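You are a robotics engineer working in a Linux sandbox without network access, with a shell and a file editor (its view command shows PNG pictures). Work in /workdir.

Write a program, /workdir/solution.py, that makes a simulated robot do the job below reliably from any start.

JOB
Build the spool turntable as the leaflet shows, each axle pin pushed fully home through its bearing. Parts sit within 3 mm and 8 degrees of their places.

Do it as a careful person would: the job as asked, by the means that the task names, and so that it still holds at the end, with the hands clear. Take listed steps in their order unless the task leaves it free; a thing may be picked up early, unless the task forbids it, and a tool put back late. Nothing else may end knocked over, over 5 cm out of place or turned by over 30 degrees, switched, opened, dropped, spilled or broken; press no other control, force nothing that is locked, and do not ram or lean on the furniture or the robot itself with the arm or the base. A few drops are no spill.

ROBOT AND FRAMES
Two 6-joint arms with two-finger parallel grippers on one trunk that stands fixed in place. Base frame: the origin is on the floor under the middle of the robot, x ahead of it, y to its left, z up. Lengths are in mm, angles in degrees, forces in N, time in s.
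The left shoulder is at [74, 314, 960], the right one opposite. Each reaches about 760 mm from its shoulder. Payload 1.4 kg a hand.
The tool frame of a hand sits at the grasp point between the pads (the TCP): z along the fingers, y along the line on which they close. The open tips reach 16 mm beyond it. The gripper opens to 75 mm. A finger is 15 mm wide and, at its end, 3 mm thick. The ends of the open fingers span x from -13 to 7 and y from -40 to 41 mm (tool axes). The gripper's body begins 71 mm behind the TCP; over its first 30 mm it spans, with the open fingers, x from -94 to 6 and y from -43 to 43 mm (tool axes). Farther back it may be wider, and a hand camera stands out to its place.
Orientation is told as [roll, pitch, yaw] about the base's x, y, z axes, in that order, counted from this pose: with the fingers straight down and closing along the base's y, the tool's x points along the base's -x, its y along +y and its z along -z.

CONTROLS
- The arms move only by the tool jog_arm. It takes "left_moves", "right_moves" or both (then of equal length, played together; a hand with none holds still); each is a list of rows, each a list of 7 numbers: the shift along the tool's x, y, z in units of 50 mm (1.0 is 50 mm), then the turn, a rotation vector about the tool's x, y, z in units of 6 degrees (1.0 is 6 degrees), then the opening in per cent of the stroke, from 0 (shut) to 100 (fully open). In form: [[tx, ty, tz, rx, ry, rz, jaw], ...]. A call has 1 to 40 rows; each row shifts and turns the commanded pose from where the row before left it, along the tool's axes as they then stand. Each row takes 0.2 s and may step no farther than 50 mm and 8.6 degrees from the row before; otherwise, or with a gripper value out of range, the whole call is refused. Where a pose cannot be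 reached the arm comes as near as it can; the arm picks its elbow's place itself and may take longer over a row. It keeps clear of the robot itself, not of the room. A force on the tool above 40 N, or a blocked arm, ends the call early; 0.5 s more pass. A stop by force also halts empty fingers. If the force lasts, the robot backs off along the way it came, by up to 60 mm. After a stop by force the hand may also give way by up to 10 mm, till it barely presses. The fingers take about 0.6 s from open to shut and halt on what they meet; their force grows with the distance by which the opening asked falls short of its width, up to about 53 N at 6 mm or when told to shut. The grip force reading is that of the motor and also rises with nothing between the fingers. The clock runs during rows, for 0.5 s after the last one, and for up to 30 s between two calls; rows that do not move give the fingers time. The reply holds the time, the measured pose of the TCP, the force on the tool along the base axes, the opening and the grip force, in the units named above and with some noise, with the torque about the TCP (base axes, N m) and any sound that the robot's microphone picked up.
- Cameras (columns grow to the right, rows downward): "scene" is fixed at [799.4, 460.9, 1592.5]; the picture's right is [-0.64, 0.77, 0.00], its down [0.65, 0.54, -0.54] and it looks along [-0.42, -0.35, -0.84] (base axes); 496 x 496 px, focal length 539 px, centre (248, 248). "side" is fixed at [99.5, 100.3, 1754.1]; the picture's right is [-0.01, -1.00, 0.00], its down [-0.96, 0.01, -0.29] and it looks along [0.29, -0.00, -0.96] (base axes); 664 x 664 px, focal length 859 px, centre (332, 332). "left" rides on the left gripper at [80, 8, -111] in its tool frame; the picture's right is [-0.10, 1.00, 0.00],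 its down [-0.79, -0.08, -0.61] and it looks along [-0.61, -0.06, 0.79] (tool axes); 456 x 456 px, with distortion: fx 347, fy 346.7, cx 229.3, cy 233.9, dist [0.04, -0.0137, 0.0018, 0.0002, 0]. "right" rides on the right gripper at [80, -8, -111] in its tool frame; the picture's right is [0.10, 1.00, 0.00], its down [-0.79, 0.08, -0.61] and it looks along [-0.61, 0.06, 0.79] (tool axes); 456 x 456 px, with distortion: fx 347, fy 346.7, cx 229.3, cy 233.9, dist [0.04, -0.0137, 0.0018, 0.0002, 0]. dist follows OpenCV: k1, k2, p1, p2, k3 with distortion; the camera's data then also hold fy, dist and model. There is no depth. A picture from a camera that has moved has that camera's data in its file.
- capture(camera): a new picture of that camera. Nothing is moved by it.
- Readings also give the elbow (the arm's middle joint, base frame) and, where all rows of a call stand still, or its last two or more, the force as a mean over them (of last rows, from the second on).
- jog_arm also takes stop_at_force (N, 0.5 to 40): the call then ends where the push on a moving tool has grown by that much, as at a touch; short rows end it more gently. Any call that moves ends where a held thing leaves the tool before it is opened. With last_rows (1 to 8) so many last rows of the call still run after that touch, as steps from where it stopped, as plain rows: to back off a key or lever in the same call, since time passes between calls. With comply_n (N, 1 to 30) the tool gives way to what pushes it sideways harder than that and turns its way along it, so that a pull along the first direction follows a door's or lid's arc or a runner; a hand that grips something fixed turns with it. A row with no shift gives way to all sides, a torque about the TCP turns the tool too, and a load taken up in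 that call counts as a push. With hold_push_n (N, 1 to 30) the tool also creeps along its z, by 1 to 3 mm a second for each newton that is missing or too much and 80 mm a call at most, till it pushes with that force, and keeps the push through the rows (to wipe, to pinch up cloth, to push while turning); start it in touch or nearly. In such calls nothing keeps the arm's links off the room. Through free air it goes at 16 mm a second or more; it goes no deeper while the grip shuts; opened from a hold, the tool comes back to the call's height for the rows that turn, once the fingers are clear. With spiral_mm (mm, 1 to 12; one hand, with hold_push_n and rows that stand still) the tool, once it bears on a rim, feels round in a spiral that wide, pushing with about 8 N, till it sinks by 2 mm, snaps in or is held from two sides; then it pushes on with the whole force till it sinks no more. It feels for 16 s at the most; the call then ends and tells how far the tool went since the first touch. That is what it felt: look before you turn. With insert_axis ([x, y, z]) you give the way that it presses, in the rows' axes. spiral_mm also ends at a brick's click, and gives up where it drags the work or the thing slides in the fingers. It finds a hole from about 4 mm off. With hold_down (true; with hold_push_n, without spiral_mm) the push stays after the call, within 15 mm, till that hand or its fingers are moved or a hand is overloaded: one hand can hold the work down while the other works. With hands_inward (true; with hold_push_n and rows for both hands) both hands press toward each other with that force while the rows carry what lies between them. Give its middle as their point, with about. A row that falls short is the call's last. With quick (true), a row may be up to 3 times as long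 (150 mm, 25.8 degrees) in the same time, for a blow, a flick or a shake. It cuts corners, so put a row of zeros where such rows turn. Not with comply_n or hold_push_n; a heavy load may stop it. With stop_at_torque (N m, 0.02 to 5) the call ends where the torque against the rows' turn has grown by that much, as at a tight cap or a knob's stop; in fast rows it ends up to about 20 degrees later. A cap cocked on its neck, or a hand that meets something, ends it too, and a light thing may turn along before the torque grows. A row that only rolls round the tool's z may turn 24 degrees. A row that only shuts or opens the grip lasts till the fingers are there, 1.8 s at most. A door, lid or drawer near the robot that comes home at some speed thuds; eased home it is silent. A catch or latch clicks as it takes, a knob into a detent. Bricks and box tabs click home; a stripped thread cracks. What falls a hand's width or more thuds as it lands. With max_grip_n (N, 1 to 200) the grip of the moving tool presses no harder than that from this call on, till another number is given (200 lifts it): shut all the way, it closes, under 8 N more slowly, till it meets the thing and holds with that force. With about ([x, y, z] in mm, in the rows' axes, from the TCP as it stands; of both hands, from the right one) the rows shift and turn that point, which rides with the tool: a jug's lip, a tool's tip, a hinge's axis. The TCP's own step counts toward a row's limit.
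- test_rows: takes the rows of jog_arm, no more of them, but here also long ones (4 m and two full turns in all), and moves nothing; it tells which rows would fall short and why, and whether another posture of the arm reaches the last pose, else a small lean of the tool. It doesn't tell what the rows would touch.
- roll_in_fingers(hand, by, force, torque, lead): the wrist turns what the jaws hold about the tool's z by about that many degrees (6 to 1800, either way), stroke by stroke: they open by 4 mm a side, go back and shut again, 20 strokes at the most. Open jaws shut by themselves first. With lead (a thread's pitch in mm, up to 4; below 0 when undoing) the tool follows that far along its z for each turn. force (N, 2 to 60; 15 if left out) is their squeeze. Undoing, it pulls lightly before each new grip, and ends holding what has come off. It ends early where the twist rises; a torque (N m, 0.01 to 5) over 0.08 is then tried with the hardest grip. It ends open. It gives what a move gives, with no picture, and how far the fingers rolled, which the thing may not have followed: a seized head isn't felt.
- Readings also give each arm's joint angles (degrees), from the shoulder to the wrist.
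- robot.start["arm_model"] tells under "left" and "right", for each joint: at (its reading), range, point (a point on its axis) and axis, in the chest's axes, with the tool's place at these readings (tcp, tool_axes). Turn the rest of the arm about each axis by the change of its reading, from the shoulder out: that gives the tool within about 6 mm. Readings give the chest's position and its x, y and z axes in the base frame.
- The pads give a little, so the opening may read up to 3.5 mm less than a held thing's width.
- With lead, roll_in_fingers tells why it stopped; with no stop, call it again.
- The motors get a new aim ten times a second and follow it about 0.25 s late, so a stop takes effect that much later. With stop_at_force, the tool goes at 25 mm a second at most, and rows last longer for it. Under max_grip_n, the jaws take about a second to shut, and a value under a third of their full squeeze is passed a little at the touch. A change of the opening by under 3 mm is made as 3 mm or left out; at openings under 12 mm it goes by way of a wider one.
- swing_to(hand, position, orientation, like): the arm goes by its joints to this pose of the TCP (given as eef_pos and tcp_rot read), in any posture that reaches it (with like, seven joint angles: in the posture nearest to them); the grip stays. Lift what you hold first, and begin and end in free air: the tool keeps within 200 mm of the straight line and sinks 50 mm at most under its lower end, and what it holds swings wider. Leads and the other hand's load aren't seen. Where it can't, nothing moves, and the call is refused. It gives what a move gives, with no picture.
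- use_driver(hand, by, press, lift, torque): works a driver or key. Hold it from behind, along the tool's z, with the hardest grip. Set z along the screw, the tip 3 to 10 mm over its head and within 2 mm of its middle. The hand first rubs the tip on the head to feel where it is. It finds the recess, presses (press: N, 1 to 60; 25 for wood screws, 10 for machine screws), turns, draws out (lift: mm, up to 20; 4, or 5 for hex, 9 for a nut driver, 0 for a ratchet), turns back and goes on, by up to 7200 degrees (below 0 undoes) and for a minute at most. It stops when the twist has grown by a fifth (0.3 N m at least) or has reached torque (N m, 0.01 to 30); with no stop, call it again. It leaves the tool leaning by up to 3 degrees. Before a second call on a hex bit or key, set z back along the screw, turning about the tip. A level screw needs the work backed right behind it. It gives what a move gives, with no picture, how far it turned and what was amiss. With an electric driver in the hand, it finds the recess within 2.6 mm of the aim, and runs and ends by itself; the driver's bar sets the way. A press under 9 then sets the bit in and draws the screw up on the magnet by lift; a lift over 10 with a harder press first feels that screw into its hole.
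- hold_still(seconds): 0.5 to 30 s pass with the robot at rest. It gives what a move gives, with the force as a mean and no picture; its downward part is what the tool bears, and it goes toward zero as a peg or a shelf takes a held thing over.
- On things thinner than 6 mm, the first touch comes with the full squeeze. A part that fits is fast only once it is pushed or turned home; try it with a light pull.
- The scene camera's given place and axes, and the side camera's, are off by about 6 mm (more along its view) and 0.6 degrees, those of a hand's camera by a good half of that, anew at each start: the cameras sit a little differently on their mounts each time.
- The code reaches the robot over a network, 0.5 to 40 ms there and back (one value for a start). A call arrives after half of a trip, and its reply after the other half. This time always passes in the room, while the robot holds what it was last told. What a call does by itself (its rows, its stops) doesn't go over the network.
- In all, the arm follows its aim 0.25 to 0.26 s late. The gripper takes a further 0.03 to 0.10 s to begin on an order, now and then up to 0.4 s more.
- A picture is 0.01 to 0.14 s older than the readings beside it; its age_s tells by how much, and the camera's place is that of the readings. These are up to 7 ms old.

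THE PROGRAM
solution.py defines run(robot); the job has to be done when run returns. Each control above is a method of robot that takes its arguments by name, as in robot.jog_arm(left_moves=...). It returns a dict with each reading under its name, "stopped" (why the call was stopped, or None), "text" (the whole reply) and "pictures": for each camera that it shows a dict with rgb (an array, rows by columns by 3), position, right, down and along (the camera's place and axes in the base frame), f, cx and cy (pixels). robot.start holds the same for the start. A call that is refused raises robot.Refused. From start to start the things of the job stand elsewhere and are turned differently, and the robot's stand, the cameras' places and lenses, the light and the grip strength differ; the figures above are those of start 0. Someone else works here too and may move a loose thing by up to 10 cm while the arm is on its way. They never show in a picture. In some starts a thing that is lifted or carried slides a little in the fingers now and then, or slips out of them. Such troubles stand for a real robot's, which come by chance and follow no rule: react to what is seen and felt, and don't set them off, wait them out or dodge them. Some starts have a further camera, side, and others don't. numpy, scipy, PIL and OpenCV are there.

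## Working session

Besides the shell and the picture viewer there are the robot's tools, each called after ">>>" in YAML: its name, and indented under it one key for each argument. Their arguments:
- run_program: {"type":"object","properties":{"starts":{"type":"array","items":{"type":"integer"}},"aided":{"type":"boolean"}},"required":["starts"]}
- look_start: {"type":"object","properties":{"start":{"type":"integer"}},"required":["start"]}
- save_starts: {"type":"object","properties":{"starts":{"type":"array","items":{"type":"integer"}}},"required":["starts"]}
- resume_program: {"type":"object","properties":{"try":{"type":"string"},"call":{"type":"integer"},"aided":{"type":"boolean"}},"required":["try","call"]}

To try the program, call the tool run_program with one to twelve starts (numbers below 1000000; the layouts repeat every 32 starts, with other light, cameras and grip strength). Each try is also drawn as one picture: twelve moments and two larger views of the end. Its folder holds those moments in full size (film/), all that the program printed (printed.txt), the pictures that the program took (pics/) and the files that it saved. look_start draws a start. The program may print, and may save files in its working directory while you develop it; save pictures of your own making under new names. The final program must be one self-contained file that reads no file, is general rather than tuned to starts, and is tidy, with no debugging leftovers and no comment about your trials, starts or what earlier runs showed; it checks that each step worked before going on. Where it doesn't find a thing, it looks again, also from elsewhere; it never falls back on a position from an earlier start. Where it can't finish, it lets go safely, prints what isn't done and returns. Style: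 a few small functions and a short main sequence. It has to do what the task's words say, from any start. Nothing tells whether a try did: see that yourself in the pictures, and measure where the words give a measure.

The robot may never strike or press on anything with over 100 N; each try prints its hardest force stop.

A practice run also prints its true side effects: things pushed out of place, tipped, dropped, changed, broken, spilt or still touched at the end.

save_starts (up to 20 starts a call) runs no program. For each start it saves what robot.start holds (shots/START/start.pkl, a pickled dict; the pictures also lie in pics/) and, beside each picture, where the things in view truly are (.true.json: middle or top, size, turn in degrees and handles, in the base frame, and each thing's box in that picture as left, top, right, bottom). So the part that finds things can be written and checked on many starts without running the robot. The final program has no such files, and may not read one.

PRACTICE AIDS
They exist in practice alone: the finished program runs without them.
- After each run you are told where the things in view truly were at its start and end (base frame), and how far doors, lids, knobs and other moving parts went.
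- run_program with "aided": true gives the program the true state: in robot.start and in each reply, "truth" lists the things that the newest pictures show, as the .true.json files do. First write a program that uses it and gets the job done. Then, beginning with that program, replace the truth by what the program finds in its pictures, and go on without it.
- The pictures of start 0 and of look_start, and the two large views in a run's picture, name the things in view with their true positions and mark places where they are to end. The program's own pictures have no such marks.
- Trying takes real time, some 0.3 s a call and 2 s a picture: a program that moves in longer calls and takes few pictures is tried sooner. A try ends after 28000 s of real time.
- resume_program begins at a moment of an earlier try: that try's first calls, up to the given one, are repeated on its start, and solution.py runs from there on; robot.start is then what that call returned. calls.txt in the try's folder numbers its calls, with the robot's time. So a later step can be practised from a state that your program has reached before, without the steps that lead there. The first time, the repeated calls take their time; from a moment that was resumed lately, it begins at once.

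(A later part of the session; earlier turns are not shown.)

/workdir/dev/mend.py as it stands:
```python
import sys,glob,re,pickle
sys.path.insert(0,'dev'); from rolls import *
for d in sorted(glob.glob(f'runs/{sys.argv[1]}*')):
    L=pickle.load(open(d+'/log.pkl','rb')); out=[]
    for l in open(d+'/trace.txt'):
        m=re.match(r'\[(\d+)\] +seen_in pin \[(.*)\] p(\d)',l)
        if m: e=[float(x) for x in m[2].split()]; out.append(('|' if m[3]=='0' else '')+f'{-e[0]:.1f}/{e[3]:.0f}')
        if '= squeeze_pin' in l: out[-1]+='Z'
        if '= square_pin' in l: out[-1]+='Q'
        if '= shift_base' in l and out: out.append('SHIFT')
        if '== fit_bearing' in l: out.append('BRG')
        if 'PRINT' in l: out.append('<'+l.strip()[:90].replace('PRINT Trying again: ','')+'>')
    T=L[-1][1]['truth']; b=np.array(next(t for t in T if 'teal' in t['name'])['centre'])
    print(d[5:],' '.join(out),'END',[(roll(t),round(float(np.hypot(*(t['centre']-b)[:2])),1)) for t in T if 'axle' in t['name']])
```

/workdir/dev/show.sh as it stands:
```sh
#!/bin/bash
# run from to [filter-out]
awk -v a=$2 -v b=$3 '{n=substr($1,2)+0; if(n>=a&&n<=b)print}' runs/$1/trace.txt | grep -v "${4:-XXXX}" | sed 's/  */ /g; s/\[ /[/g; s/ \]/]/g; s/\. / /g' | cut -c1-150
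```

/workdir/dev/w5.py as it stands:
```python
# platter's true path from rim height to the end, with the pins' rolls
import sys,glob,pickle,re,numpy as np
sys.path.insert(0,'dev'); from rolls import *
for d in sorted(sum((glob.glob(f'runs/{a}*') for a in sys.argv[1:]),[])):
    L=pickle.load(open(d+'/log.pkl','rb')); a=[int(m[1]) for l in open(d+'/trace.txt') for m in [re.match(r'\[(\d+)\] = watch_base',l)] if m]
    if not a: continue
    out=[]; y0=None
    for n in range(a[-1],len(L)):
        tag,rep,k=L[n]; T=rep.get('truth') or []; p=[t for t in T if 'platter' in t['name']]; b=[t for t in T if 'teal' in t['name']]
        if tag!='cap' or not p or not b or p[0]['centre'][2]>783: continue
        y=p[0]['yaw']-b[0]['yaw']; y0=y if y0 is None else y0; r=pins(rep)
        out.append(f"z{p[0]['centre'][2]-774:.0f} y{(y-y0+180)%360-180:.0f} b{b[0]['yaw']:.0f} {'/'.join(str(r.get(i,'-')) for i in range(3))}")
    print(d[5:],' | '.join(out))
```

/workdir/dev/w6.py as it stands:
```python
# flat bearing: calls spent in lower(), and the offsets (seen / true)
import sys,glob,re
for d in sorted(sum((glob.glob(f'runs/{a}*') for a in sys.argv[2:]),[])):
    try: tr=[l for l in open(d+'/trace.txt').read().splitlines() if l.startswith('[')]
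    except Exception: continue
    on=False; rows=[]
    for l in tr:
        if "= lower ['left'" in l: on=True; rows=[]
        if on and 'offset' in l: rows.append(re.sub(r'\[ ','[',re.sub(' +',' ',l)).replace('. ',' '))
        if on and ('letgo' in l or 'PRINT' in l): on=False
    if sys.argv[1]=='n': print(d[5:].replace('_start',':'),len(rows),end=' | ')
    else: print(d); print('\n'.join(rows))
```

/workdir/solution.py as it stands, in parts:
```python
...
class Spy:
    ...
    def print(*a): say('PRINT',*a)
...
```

>>> run_program:
  starts: [3799,9,3786,3750,3773,3524,3841,3844]
  aided: true

```text
start 3799: the program ran to its end; ended at 973 s after 432 calls; force stops 0; side effects: none; picture: runs/039_start3799/film.png
truly, at the start (base frame, mm): teal turntable base middle [401.0, 114.0, 748.0], turned 158.0 degrees; skate bearing middle [438.0, 407.0, 750.0], turned -124.0 degrees; yellow axle pin middle [327.0, 367.0, 745.0], turned -109.0 degrees; skate bearing middle [455.0, 365.0, 750.0], turned -124.0 degrees; yellow axle pin middle [312.0, 324.0, 745.0], turned -109.0 degrees; skate bearing middle [472.0, 322.0, 750.0], turned -125.0 degrees; yellow axle pin middle [297.0, 280.0, 745.0], turned -109.0 degrees; skate bearing middle [489.0, 281.0, 751.0], turned -68.0 degrees; orange spool platter middle [392.0, -134.0, 746.0], turned -65.0 degrees; pin board middle [311.0, 324.0, 736.0], turned -109.0 degrees; bearing stand middle [463.0, 344.0, 741.0], turned -68.0 degrees; turntable leaflet middle [679.0, 335.0, 863.0], turned -90.0 degrees; red scrap tray middle [460.0, 670.0, 741.0], turned -90.0 degrees
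truly, at the end (base frame, mm): teal turntable base middle [403.0, 95.0, 748.0], turned 55.0 degrees; skate bearing middle [365.0, 121.0, 746.0], turned -125.0 degrees; yellow axle pin middle [398.0, 42.0, 747.0], turned -6.0 degrees; skate bearing middle [399.0, 49.0, 746.0], turned 175.0 degrees; yellow axle pin middle [359.0, 125.0, 747.0], turned -126.0 degrees; skate bearing middle [444.0, 114.0, 746.0], turned -65.0 degrees; yellow axle pin middle [451.0, 117.0, 747.0], turned 116.0 degrees; skate bearing middle [402.0, 94.0, 761.0], turned -99.0 degrees; orange spool platter middle [402.0, 94.0, 774.0], turned -43.0 degrees; pin board middle [311.0, 324.0, 736.0], turned -109.0 degrees; bearing stand middle [462.0, 345.0, 741.0], turned -68.0 degrees; red scrap tray middle [460.0, 670.0, 741.0], turned -90.0 degrees; turntable leaflet middle [679.0, 335.0, 863.0], turned -90.0 degrees

start 9: the program ran to its end; ended at 1096 s after 494 calls; force stops 0; side effects: none; picture: runs/039_start9/film.png
truly, at the start (base frame, mm): teal turntable base middle [390.0, 62.0, 748.0], turned -154.0 degrees; skate bearing middle [529.0, 175.0, 750.0], turned -144.0 degrees; yellow axle pin middle [398.0, 295.0, 745.0], turned -108.0 degrees; skate bearing middle [530.0, 129.0, 750.0], turned -145.0 degrees; yellow axle pin middle [384.0, 251.0, 745.0], turned -108.0 degrees; skate bearing middle [531.0, 83.0, 750.0], turned -145.0 degrees; yellow axle pin middle [369.0, 207.0, 745.0], turned -108.0 degrees; skate bearing middle [533.0, 39.0, 751.0], turned -88.0 degrees; orange spool platter middle [500.0, -159.0, 746.0], turned 149.0 degrees; pin board middle [383.0, 251.0, 736.0], turned -108.0 degrees; bearing stand middle [531.0, 107.0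, 741.0], turned -88.0 degrees; red scrap tray middle [510.0, 570.0, 741.0], turned -90.0 degrees
truly, at the end (base frame, mm): teal turntable base middle [404.0, -14.0, 748.0], turned 45.0 degrees; skate bearing middle [372.0, 18.0, 747.0], turned 42.0 degrees; yellow axle pin middle [390.0, -65.0, 747.0], turned -16.0 degrees; skate bearing middle [392.0, -58.0, 746.0], turned -15.0 degrees; yellow axle pin middle [367.0, 24.0, 747.0], turned -135.0 degrees; skate bearing middle [449.0, -3.0, 746.0], turned 105.0 degrees; yellow axle pin middle [455.0, -1.0, 747.0], turned 104.0 degrees; skate bearing middle [404.0, -14.0, 761.0], turned -105.0 degrees; orange spool platter middle [403.0, -14.0, 774.0], turned 174.0 degrees; pin board middle [383.0, 251.0, 736.0], turned -108.0 degrees; red scrap tray middle [510.0, 570.0, 741.0], turned -90.0 degrees; blue silicone sock middle [470.0, 700.0, 744.0], turned -90.0 degrees; bearing stand middle [527.0, 107.0, 741.0], turned -89.0 degrees; knurled collar middle [400.0, 750.0, 736.0], turned -90.0 degrees

start 3786: the program ran to its end; ended at 857 s after 379 calls; force stops 0; side effects: none; picture: runs/039_start3786/film.png
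truly, at the start (base frame, mm): teal turntable base middle [575.0, -143.0, 748.0], turned -94.0 degrees; skate bearing middle [589.0, 179.0, 750.0], turned -167.0 degrees; yellow axle pin middle [435.0, 160.0, 745.0], turned -113.0 degrees; skate bearing middle [573.0, 136.0, 750.0], turned -168.0 degrees; yellow axle pin middle [417.0, 118.0, 745.0], turned -113.0 degrees; skate bearing middle [556.0, 93.0, 750.0], turned -168.0 degrees; yellow axle pin middle [399.0, 75.0, 745.0], turned -113.0 degrees; skate bearing middle [541.0, 52.0, 751.0], turned -111.0 degrees; orange spool platter middle [502.0, -337.0, 746.0], turned -105.0 degrees; pin board middle [417.0, 118.0, 736.0], turned -113.0 degrees; bearing stand middle [565.0, 116.0, 741.0], turned -111.0 degrees
truly, at the end (base frame, mm): teal turntable base middle [442.0, -61.0, 748.0], turned 52.0 degrees; skate bearing middle [406.0, -33.0, 746.0], turned -128.0 degrees; yellow axle pin middle [491.0, -41.0, 747.0], turned 112.0 degrees; skate bearing middle [484.0, -44.0, 746.0], turned 112.0 degrees; yellow axle pin middle [400.0, -28.0, 747.0], turned -128.0 degrees; skate bearing middle [435.0, -106.0, 746.0], turned -8.0 degrees; yellow axle pin middle [434.0, -113.0, 747.0], turned -10.0 degrees; skate bearing middle [441.0, -61.0, 761.0], turned -126.0 degrees; orange spool platter middle [441.0, -61.0, 774.0], turned -69.0 degrees; pin board middle [417.0, 118.0, 736.0], turned -113.0 degrees; red scrap tray middle [560.0, 470.0, 741.0], turned -90.0 degrees; knurled collar middle [450.0, 650.0, 736.0], turned -90.0 degrees; blue silicone sock middle [520.0, 600.0, 744.0], turned -90.0 degrees

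start 3750: the program ran to its end; ended at 1036 s after 469 calls; force stops 0; side effects: none; picture: runs/039_start3750/film.png
truly, at the start (base frame, mm): teal turntable base middle [518.0, -22.0, 748.0], turned 18.0 degrees; skate bearing middle [544.0, 309.0, 750.0], turned -151.0 degrees; yellow axle pin middle [357.0, 177.0, 745.0], turned -73.0 degrees; skate bearing middle [540.0, 263.0, 750.0], turned -151.0 degrees; yellow axle pin middle [370.0, 133.0, 745.0], turned -73.0 degrees; skate bearing middle [536.0, 217.0, 750.0], turned -152.0 degrees; yellow axle pin middle [383.0, 89.0, 745.0], turned -73.0 degrees; skate bearing middle [532.0, 173.0, 751.0], turned -95.0 degrees; orange spool platter middle [472.0, -254.0, 746.0], turned -52.0 degrees; pin board middle [370.0, 133.0, 736.0], turned -73.0 degrees; bearing stand middle [538.0, 241.0, 741.0], turned -95.0 degrees; turntable leaflet middle [729.0, 235.0, 863.0], turned -90.0 degrees; winder leaflet middle [731.0, -190.0, 863.0], turned 90.0 degrees
truly, at the end (base frame, mm): teal turntable base middle [403.0, -34.0, 748.0], turned -75.0 degrees; skate bearing middle [370.0, -2.0, 746.0], turned 45.0 degrees; yellow axle pin middle [389.0, -86.0, 747.0], turned -15.0 degrees; skate bearing middle [391.0, -79.0, 746.0], turned 165.0 degrees; yellow axle pin middle [365.0, 3.0, 747.0], turned -134.0 degrees; skate bearing middle [447.0, -22.0, 746.0], turned 106.0 degrees; yellow axle pin middle [454.0, -20.0, 747.0], turned 105.0 degrees; skate bearing middle [402.0, -35.0, 761.0], turned -125.0 degrees; orange spool platter middle [402.0, -35.0, 774.0], turned -35.0 degrees; pin board middle [370.0, 133.0, 736.0], turned -73.0 degrees; bearing stand middle [538.0, 240.0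, 741.0], turned -95.0 degrees; red scrap tray middle [510.0, 570.0, 741.0], turned -90.0 degrees; blue silicone sock middle [470.0, 700.0, 744.0], turned -90.0 degrees

start 3773: the program ran to its end; ended at 937 s after 420 calls; force stops 0; side effects: none; picture: runs/039_start3773/film.png
truly, at the start (base frame, mm): teal turntable base middle [503.0, 59.0, 748.0], turned -11.0 degrees; skate bearing middle [509.0, 369.0, 750.0], turned -130.0 degrees; yellow axle pin middle [420.0, 279.0, 745.0], turned -112.0 degrees; skate bearing middle [521.0, 325.0, 750.0], turned -131.0 degrees; yellow axle pin middle [403.0, 237.0, 745.0], turned -112.0 degrees; skate bearing middle [534.0, 281.0, 750.0], turned -131.0 degrees; yellow axle pin middle [386.0, 194.0, 745.0], turned -112.0 degrees; skate bearing middle [546.0, 238.0, 751.0], turned -74.0 degrees; orange spool platter middle [422.0, -161.0, 746.0], turned -30.0 degrees; red scrap tray middle [510.0, 620.0, 741.0], turned -90.0 degrees; knurled collar middle [400.0, 800.0, 736.0], turned -90.0 degrees; orange cooling duct middle [560.0, 760.0, 748.0], turned -90.0 degrees; pin board middle [402.0, 237.0, 736.0], turned -112.0 degrees; bearing stand middle [527.0, 304.0, 741.0], turned -74.0 degrees
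truly, at the end (base frame, mm): teal turntable base middle [429.0, 45.0, 748.0], turned 58.0 degrees; skate bearing middle [390.0, 70.0, 746.0], turned 58.0 degrees; yellow axle pin middle [476.0, 70.0, 747.0], turned 119.0 degrees; skate bearing middle [469.0, 67.0, 747.0], turned -62.0 degrees; yellow axle pin middle [384.0, 74.0, 747.0], turned -122.0 degrees; skate bearing middle [427.0, 0.0, 746.0], turned -2.0 degrees; yellow axle pin middle [427.0, -7.0, 746.0], turned -2.0 degrees; skate bearing middle [429.0, 46.0, 761.0], turned -104.0 degrees; orange spool platter middle [428.0, 46.0, 774.0], turned -6.0 degrees; pin board middle [402.0, 237.0, 736.0], turned -112.0 degrees; bearing stand middle [527.0, 305.0, 741.0], turned -74.0 degrees; red scrap tray middle [510.0, 620.0, 741.0], turned -90.0 degrees

start 3524: the program ran to its end; ended at 1027 s after 458 calls; force stops 0; side effects: none; picture: runs/039_start3524/film.png
truly, at the start (base frame, mm): teal turntable base middle [488.0, -52.0, 748.0], turned 88.0 degrees; skate bearing middle [613.0, 248.0, 750.0], turned -149.0 degrees; yellow axle pin middle [521.0, 260.0, 745.0], turned -110.0 degrees; skate bearing middle [610.0, 202.0, 750.0], turned -150.0 degrees; yellow axle pin middle [505.0, 217.0, 745.0], turned -110.0 degrees; skate bearing middle [607.0, 156.0, 750.0], turned -150.0 degrees; yellow axle pin middle [489.0, 173.0, 745.0], turned -110.0 degrees; skate bearing middle [605.0, 112.0, 751.0], turned -93.0 degrees; orange spool platter middle [495.0, -223.0, 746.0], turned 99.0 degrees; knurled collar middle [450.0, 700.0, 736.0], turned -90.0 degrees; blue silicone sock middle [520.0, 650.0, 744.0], turned -90.0 degrees; red scrap tray middle [560.0,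 520.0, 741.0], turned -90.0 degrees; orange cooling duct middle [610.0, 660.0, 748.0], turned -90.0 degrees; pin board middle [505.0, 217.0, 736.0], turned -110.0 degrees
truly, at the end (base frame, mm): teal turntable base middle [453.0, 47.0, 748.0], turned -63.0 degrees; skate bearing middle [451.0, 1.0, 746.0], turned -1.0 degrees; skate bearing middle [415.0, 71.0, 747.0], turned -127.0 degrees; yellow axle pin middle [409.0, 75.0, 747.0], turned -123.0 degrees; skate bearing middle [494.0, 67.0, 746.0], turned -64.0 degrees; yellow axle pin middle [500.0, 71.0, 747.0], turned 117.0 degrees; skate bearing middle [453.0, 47.0, 761.0], turned -109.0 degrees; orange spool platter middle [453.0, 47.0, 774.0], turned 129.0 degrees; pin board middle [505.0, 217.0, 736.0], turned -110.0 degrees; red scrap tray middle [560.0, 520.0, 741.0], turned -90.0 degrees; bearing stand middle [608.0, 178.0, 741.0], turned -93.0 degrees

start 3841: the program ran to its end; ended at 866 s after 388 calls; force stops 0; side effects: none; picture: runs/039_start3841/film.png
truly, at the start (base frame, mm): teal turntable base middle [486.0, -54.0, 748.0], turned -96.0 degrees; skate bearing middle [573.0, 239.0, 750.0], turned -155.0 degrees; yellow axle pin middle [443.0, 211.0, 745.0], turned -107.0 degrees; skate bearing middle [566.0, 194.0, 750.0], turned -155.0 degrees; yellow axle pin middle [429.0, 167.0, 745.0], turned -107.0 degrees; skate bearing middle [560.0, 149.0, 750.0], turned -156.0 degrees; yellow axle pin middle [416.0, 123.0, 745.0], turned -107.0 degrees; skate bearing middle [553.0, 105.0, 751.0], turned -99.0 degrees; orange spool platter middle [464.0, -256.0, 746.0], turned -81.0 degrees; pin board middle [429.0, 167.0, 736.0], turned -107.0 degrees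; bearing stand middle [563.0, 172.0, 741.0], turned -99.0 degrees; turntable leaflet middle [729.0, 185.0, 863.0], turned -90.0 degrees; red scrap tray middle [510.0, 520.0, 741.0], turned -90.0 degrees
truly, at the end (base frame, mm): teal turntable base middle [428.0, -16.0, 748.0], turned 172.0 degrees; skate bearing middle [392.0, 12.0, 746.0], turned 52.0 degrees; yellow axle pin middle [420.0, -68.0, 747.0], turned -9.0 degrees; skate bearing middle [421.0, -61.0, 746.0], turned -7.0 degrees; yellow axle pin middle [386.0, 17.0, 747.0], turned -128.0 degrees; skate bearing middle [470.0, 2.0, 746.0], turned -68.0 degrees; yellow axle pin middle [477.0, 4.0, 747.0], turned 111.0 degrees; skate bearing middle [428.0, -16.0, 761.0], turned -118.0 degrees; orange spool platter middle [427.0, -16.0, 774.0], turned -50.0 degrees; pin board middle [429.0, 167.0, 736.0], turned -107.0 degrees; red scrap tray middle [510.0, 520.0, 741.0], turned -90.0 degrees; bearing stand middle [563.0, 173.0, 741.0], turned -99.0 degrees

start 3844: the program ran to its end; ended at 795 s after 355 calls; force stops 0; side effects: none; picture: runs/039_start3844/film.png
truly, at the start (base frame, mm): teal turntable base middle [488.0, -52.0, 748.0], turned 88.0 degrees; skate bearing middle [613.0, 248.0, 750.0], turned -149.0 degrees; yellow axle pin middle [521.0, 260.0, 745.0], turned -110.0 degrees; skate bearing middle [610.0, 202.0, 750.0], turned -150.0 degrees; yellow axle pin middle [505.0, 217.0, 745.0], turned -110.0 degrees; skate bearing middle [607.0, 156.0, 750.0], turned -150.0 degrees; yellow axle pin middle [489.0, 173.0, 745.0], turned -110.0 degrees; skate bearing middle [605.0, 112.0, 751.0], turned -93.0 degrees; orange spool platter middle [495.0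, -223.0, 746.0], turned 99.0 degrees; pin board middle [505.0, 217.0, 736.0], turned -110.0 degrees; bearing stand middle [609.0, 180.0, 741.0], turned -93.0 degrees
truly, at the end (base frame, mm): teal turntable base middle [460.0, 43.0, 748.0], turned -64.0 degrees; skate bearing middle [421.0, 69.0, 746.0], turned 56.0 degrees; yellow axle pin middle [456.0, -9.0, 747.0], turned -5.0 degrees; skate bearing middle [457.0, -2.0, 746.0], turned -4.0 degrees; yellow axle pin middle [416.0, 73.0, 747.0], turned -124.0 degrees; skate bearing middle [501.0, 64.0, 747.0], turned -66.0 degrees; yellow axle pin middle [507.0, 67.0, 747.0], turned 117.0 degrees; skate bearing middle [460.0, 43.0, 761.0], turned -108.0 degrees; orange spool platter middle [460.0, 44.0, 774.0], turned 130.0 degrees; pin board middle [505.0, 217.0, 736.0], turned -110.0 degrees; red scrap tray middle [560.0, 520.0, 741.0], turned -90.0 degrees; bearing stand middle [608.0, 181.0, 741.0], turned -94.0 degrees
```

```bash
cd /workdir; cp -r src src_v10; python3 dev/mend.py 039 2>&1 | cut -c1-520; python3 dev/w6.py n 039; echo; python3 dev/w7.py left 039 | grep -v "^-\|^[0-9.]* [0-9.]* [0-9]* ok"; python3 dev/w7.py right 039| grep -v "^-\|^[0-9.]* [0-9.]* [0-9]* ok"; python3 dev/w5.py 039 | awk -F'|' '{print $1, "...", $NF}'
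```

```text
039_start3524 |1.0/-6Z 3.2/-11Z 1.4/2Z |0.1/-16Q <[277] the left hand did not get into line with the base.> |0.2/-15Q 0.8/-12Z 0.8/16Z |1.2/-5Z 0.8/-11Q 0.4/16Q |0.5/-6 0.8/1 0.8/1 BRG |0.4/-6 0.7/1 0.6/2 END [(1, 52.2), (0, 52.8)]
039_start3750 <[21] stopped in row 8 (right hand): the held thing left the tool; the > SHIFT SHIFT SHIFT |2.1/-11Z 2.7/-3Z 2.5/4Z |1.0/-11Z 0.8/-13Q 0.3/9Q |0.6/-11Q 0.7/3 0.6/-1 |0.0/6Q 0.8/3 0.5/-2 |0.1/0 0.8/3 0.6/-2 BRG |0.8/-2 0.6/5 0.7/-1 END [(0, 53.9), (3, 53.0), (8, 52.9)]
039_start3773 |2.6/-2Z 2.0/5Z 2.1/-4Z |0.9/2Z 0.6/4 0.8/-4 |0.2/-21Q 0.3/4 0.7/-6 |0.7/2 0.3/4 0.7/-6 BRG |0.4/4 0.4/6 0.8/-10Q |0.5/4 0.4/7 1.1/1 END [(1, 53.2), (8, 53.5), (15, 52.0)]
039_start3786 |1.5/1Z 1.5/-5Z 1.5/6Z |0.8/-13Q 0.5/-16Q 0.3/6Q |0.6/1 0.5/-6 0.5/6 BRG |0.5/0 0.5/-5 0.7/6 END [(3, 52.9), (2, 53.4), (8, 52.6)]
039_start3799 |1.3/-2Z 0.8/24Z 0.6/-2Z |-0.0/-5 0.1/16Q -0.0/-0 |0.2/-5 0.9/4 0.1/-0 BRG |0.4/-6 0.0/6 0.5/-1 END [(8, 53.2), (8, 53.3), (3, 52.8)]
039_start3841 |1.5/-1Z 4.1/-12Z 2.4/4Z |0.6/-5Q 0.9/-17Q 0.3/1 |0.5/-2 0.9/1 0.1/1 BRG |0.6/-3 0.9/1 0.1/0 END [(3, 52.6), (0, 53.4), (0, 52.9)]
039_start3844 |1.1/-5Z 1.1/-12Z 0.8/2Z |0.7/-4 0.9/-11Q 0.3/4 |0.5/-5 0.7/4 0.3/4 BRG |0.6/-5 0.7/4 0.3/4 <[330] the platter is not where it was.> END [(3, 52.2), (3, 53.3), (3, 52.8)]
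039_start9 <[21] stopped in row 7 (left hand): the held thing left the tool; the c> SHIFT <[47] stopped in row 7 (left hand): the held thing left the tool; the c> <[79] the left hand missed its grip.> <[112] the upright bearing lay the wrong way round.> <[141] the upright bearing lay the wrong way round.> SHIFT SHIFT |1.5/14Z 1.4/-1Z 1.5/1Z |0.8/12Q 0.9/-12Q 0.5/-5Q |0.8/-1 0.9/5 0.7/5 BRG |0.7/-1 0.9/5 0.7/4 END [(0, 52.9), (8, 53.0), (3, 52.6)]
039:3524 7 | 039:3750 6 | 039:3773 14 | 039:3786 6 | 039:3799 14 | 039:3841 6 | 039:3844 7 | 039:9 7 | 
10 ok 0.9 straight 0.83 6 nudged 1.0
failed: [(-1.1, 0.4, 11.8, -2.1, 0.3, 8.9)]
late ok: [(-2.3, 0.1, 11.3, -2.1, 1.0, 8.9), (-1.0, -0.0, 12.2, -0.1, 0.6, 7.6), (-0.8, 0.2, 12.5, -1.6, 0.1, 8.8), (-0.7, 0.3, 11.2, 0.4, 0.3, 7.3), (-0.5, -0.5, 11.4, 0.3, 0.4, 7.5), (-0.5, 0.6, 13.0, -2.0, 0.3, 8.9), (-0.3, 0.2, 12.2, 0.7, -0.1, 7.3)]
9 ok 0.89 straight 1.0 5 nudged 0.75
failed: [(-0.6, -0.5, 9.8, 0.9, -0.7, 6.3)]
late ok: [(-0.8, 0.3, 9.8, 0.6, -0.4, 6.2)]
039_start3524 z3 y0 b-63 0/3/2  ...  z0 y0 b-63 1/-/0
039_start3750 z8 y0 b-75 3/2/3  ...  z0 y-13 b-75 3/0/8
039_start3773 z4 y0 b58 8/3/3  ...  z0 y0 b58 15/1/8
039_start3786 z2 y0 b52 3/2/2  ...  z0 y0 b52 8/3/2
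039_start3799 z6 y0 b55 2/3/3  ...  z0 y0 b55 8/3/8
039_start3841 z9 y0 b172 2/2/0  ...  z0 y0 b172 0/0/3
039_start3844 z8 y0 b-64 0/0/0  ...  z0 y1 b-64 3/3/3
039_start9 z1 y0 b45 2/2/3  ...  z0 y0 b45 0/3/8
```

```bash
cd /workdir; dev/show.sh 039_start3844 324 337 | head -24; echo; dev/show.sh 039_start3524 250 278 "nudge from" | tail -22; python3 dev/w5.py 039_start3750
```

```text
[324] grip right 0 -> 50.0 55.1
[325] = watch_base ['left']
[326] grip left 0 -> 0.0 42.0
[328] track base q0.74 [456.2 33.6 740.1 0.5 0.7 -95.3] moved [-0.8 1 6.6 0.5 0.7 0.6]
[329] = lower ['right', 'left', '', '']
[330] track platter q0.35 [447.6 48 819.4 1.8 -1.6 38.4] moved [3.4 16.4 4.7 1.8 -1.5 0.]
[330] TROUBLE in lower : the platter is not where it was
[330] PRINT Trying again: the platter is not where it was.
[331] grip right 0 -> 50.0 54.7
[331] = watch_base ['left']
[332] grip left 0 -> 0.0 42.7
[334] track base q0.71 [454.6 33.1 739.6 -0.2 0.1 -95.1] moved [-0.4 -0.8 -0.3 -0.2 0.1 0.2]
[335] = lower ['right', 'left', '', '']
[336] track platter q0.92 [461.2 21 817.2 -1.6 0.7 38.5] moved [-1.9 -12.9 4.9 -1.6 0.6 -0.]
[336] offset [6.3 -11.9 49.2 -1.7 -0.5 0.] true [5 -10 49.]

[250] track base q0.77 [453.8 31.5 734.6 0.4 -0.6 -94.2] moved [2.4 2.1 -1.1 0.4 -0.6 -0.2]
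[252] track base q0.72 [452.7 31.5 735.9 -0 -0.1 -94.3] moved [0.9 -0.5 0.6 -0 -0.1 -0.1]
[255] nudged to [-0.7 -0.5 -0.4 -0 -0.1 0.7]
[256] track base q0.73 [453.3 32.2 736.1 -0 -0 -94.1] moved [-0.7 0.6 0.2 -0 -0 0.1]
[262] nudged to [1 0.9 -2.5 0.2 -0.3 0.1]
[263] track base q0.73 [453.5 32.6 736 0 0 -94.] moved [-0.4 0.2 -0.1 0 0 0.1]
[269] nudged to [0.7 1 -2.8 -0.2 0.2 0.2]
[270] track base q0.73 [453.4 32.6 735.9 -0 0 -94.1] moved [-0.1 -0.1 -0.2 -0 0 -0.1]
[276] nudged to [1.7 1.6 -2.1 -0.4 0 0.1]
[277] track base q0.73 [453.5 32.4 735.8 0 -0 -94.1] moved [0.2 0.1 -0.1 0 -0 -0.]
[277] TROUBLE in steer : the left hand did not get into line with the base
[277] PRINT Trying again: the left hand did not get into line with the base.
039_start3750 z8 y0 b-75 3/2/3 | z6 y-5 b-75 3/2/3 | z7 y-5 b-75 3/2/3 | z7 y-5 b-75 3/2/3 | z2 y-13 b-75 3/2/3 | z0 y-13 b-75 3/0/8 | z0 y-13 b-75 3/0/8
```

```bash
cd /workdir; cat src/[a-g]_*.py > solution.py; python3 - <<'E'
import ast,re
s=open('solution.py').read(); t=ast.parse(s)
print(len(s.splitlines()),'lines; longest',max(map(len,s.splitlines())))
names=[n.name for n in ast.walk(t) if isinstance(n,(ast.FunctionDef,ast.ClassDef))]+[x.id for n in t.body if isinstance(n,ast.Assign) for tg in n.targets for x in ast.walk(tg) if isinstance(x,ast.Name)]+[a.asname or a.name for n in t.body if isinstance(n,(ast.Import,ast.ImportFrom)) for a in n.names]
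print('unused:',[n for n in set(names) if len(re.findall(r'\b'+n+r'\b',s))<2])
print('suspicious:',re.findall(r'.*(?:truth|open\(|pickle|imwrite|TODO|debug).*',s))
print([l.strip() for l in s.splitlines() if 'print(' in l])
E
grep -n "#" solution.py | grep -v "# ------" | sed 's/^\([0-9]*\):.*# /\1: /'; ls runs | grep -c "start40[0-9][0-9]$"
```

```text
1362 lines; longest 120
unused: ['run']
suspicious: []
['print(f"Trying again: {trouble}.")', 'print("Not done:", ", ".join(list(STEPS)[done:]))']
192: in the tool's axes
194: The origins of the large parts lie on the table. A fork's x points outward.
217: hue from, hue to, least saturation
218: how far (pixels) each round of a wide fit seeks an edge
248: strong light whitens what is yellow
254: shaded wood is yellow too
392: farther off stands the leaflet with its drawings
445: leaves out the edges of the wood
480: how far each joint trails its command
481: how exactly each joint can be set
482: a straighter arm is slow to come to rest
483: the camera has to stay before the trunk or above it
489: the newest readings, of both arms
499: how the tool is truly tilted from where it is read
631: the end of the fingers, in the tool's axes
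632: how far over its work a hand travels
653: the pose in the tool that is steered: the held part, or the thing to be gripped
654: from the other hand's map to this one's
685: the part itself leans
972: then the leaflet
1086: if the holder is in its place, the part may not be
1138: a sudden squeeze or release would jolt the base
1174: held so steeply that the fingers would hide the fork
1201: with its bearing on, the post cannot be gripped
1232: the soft arm yields this way as it presses down
1345: a new grip may help
1
```

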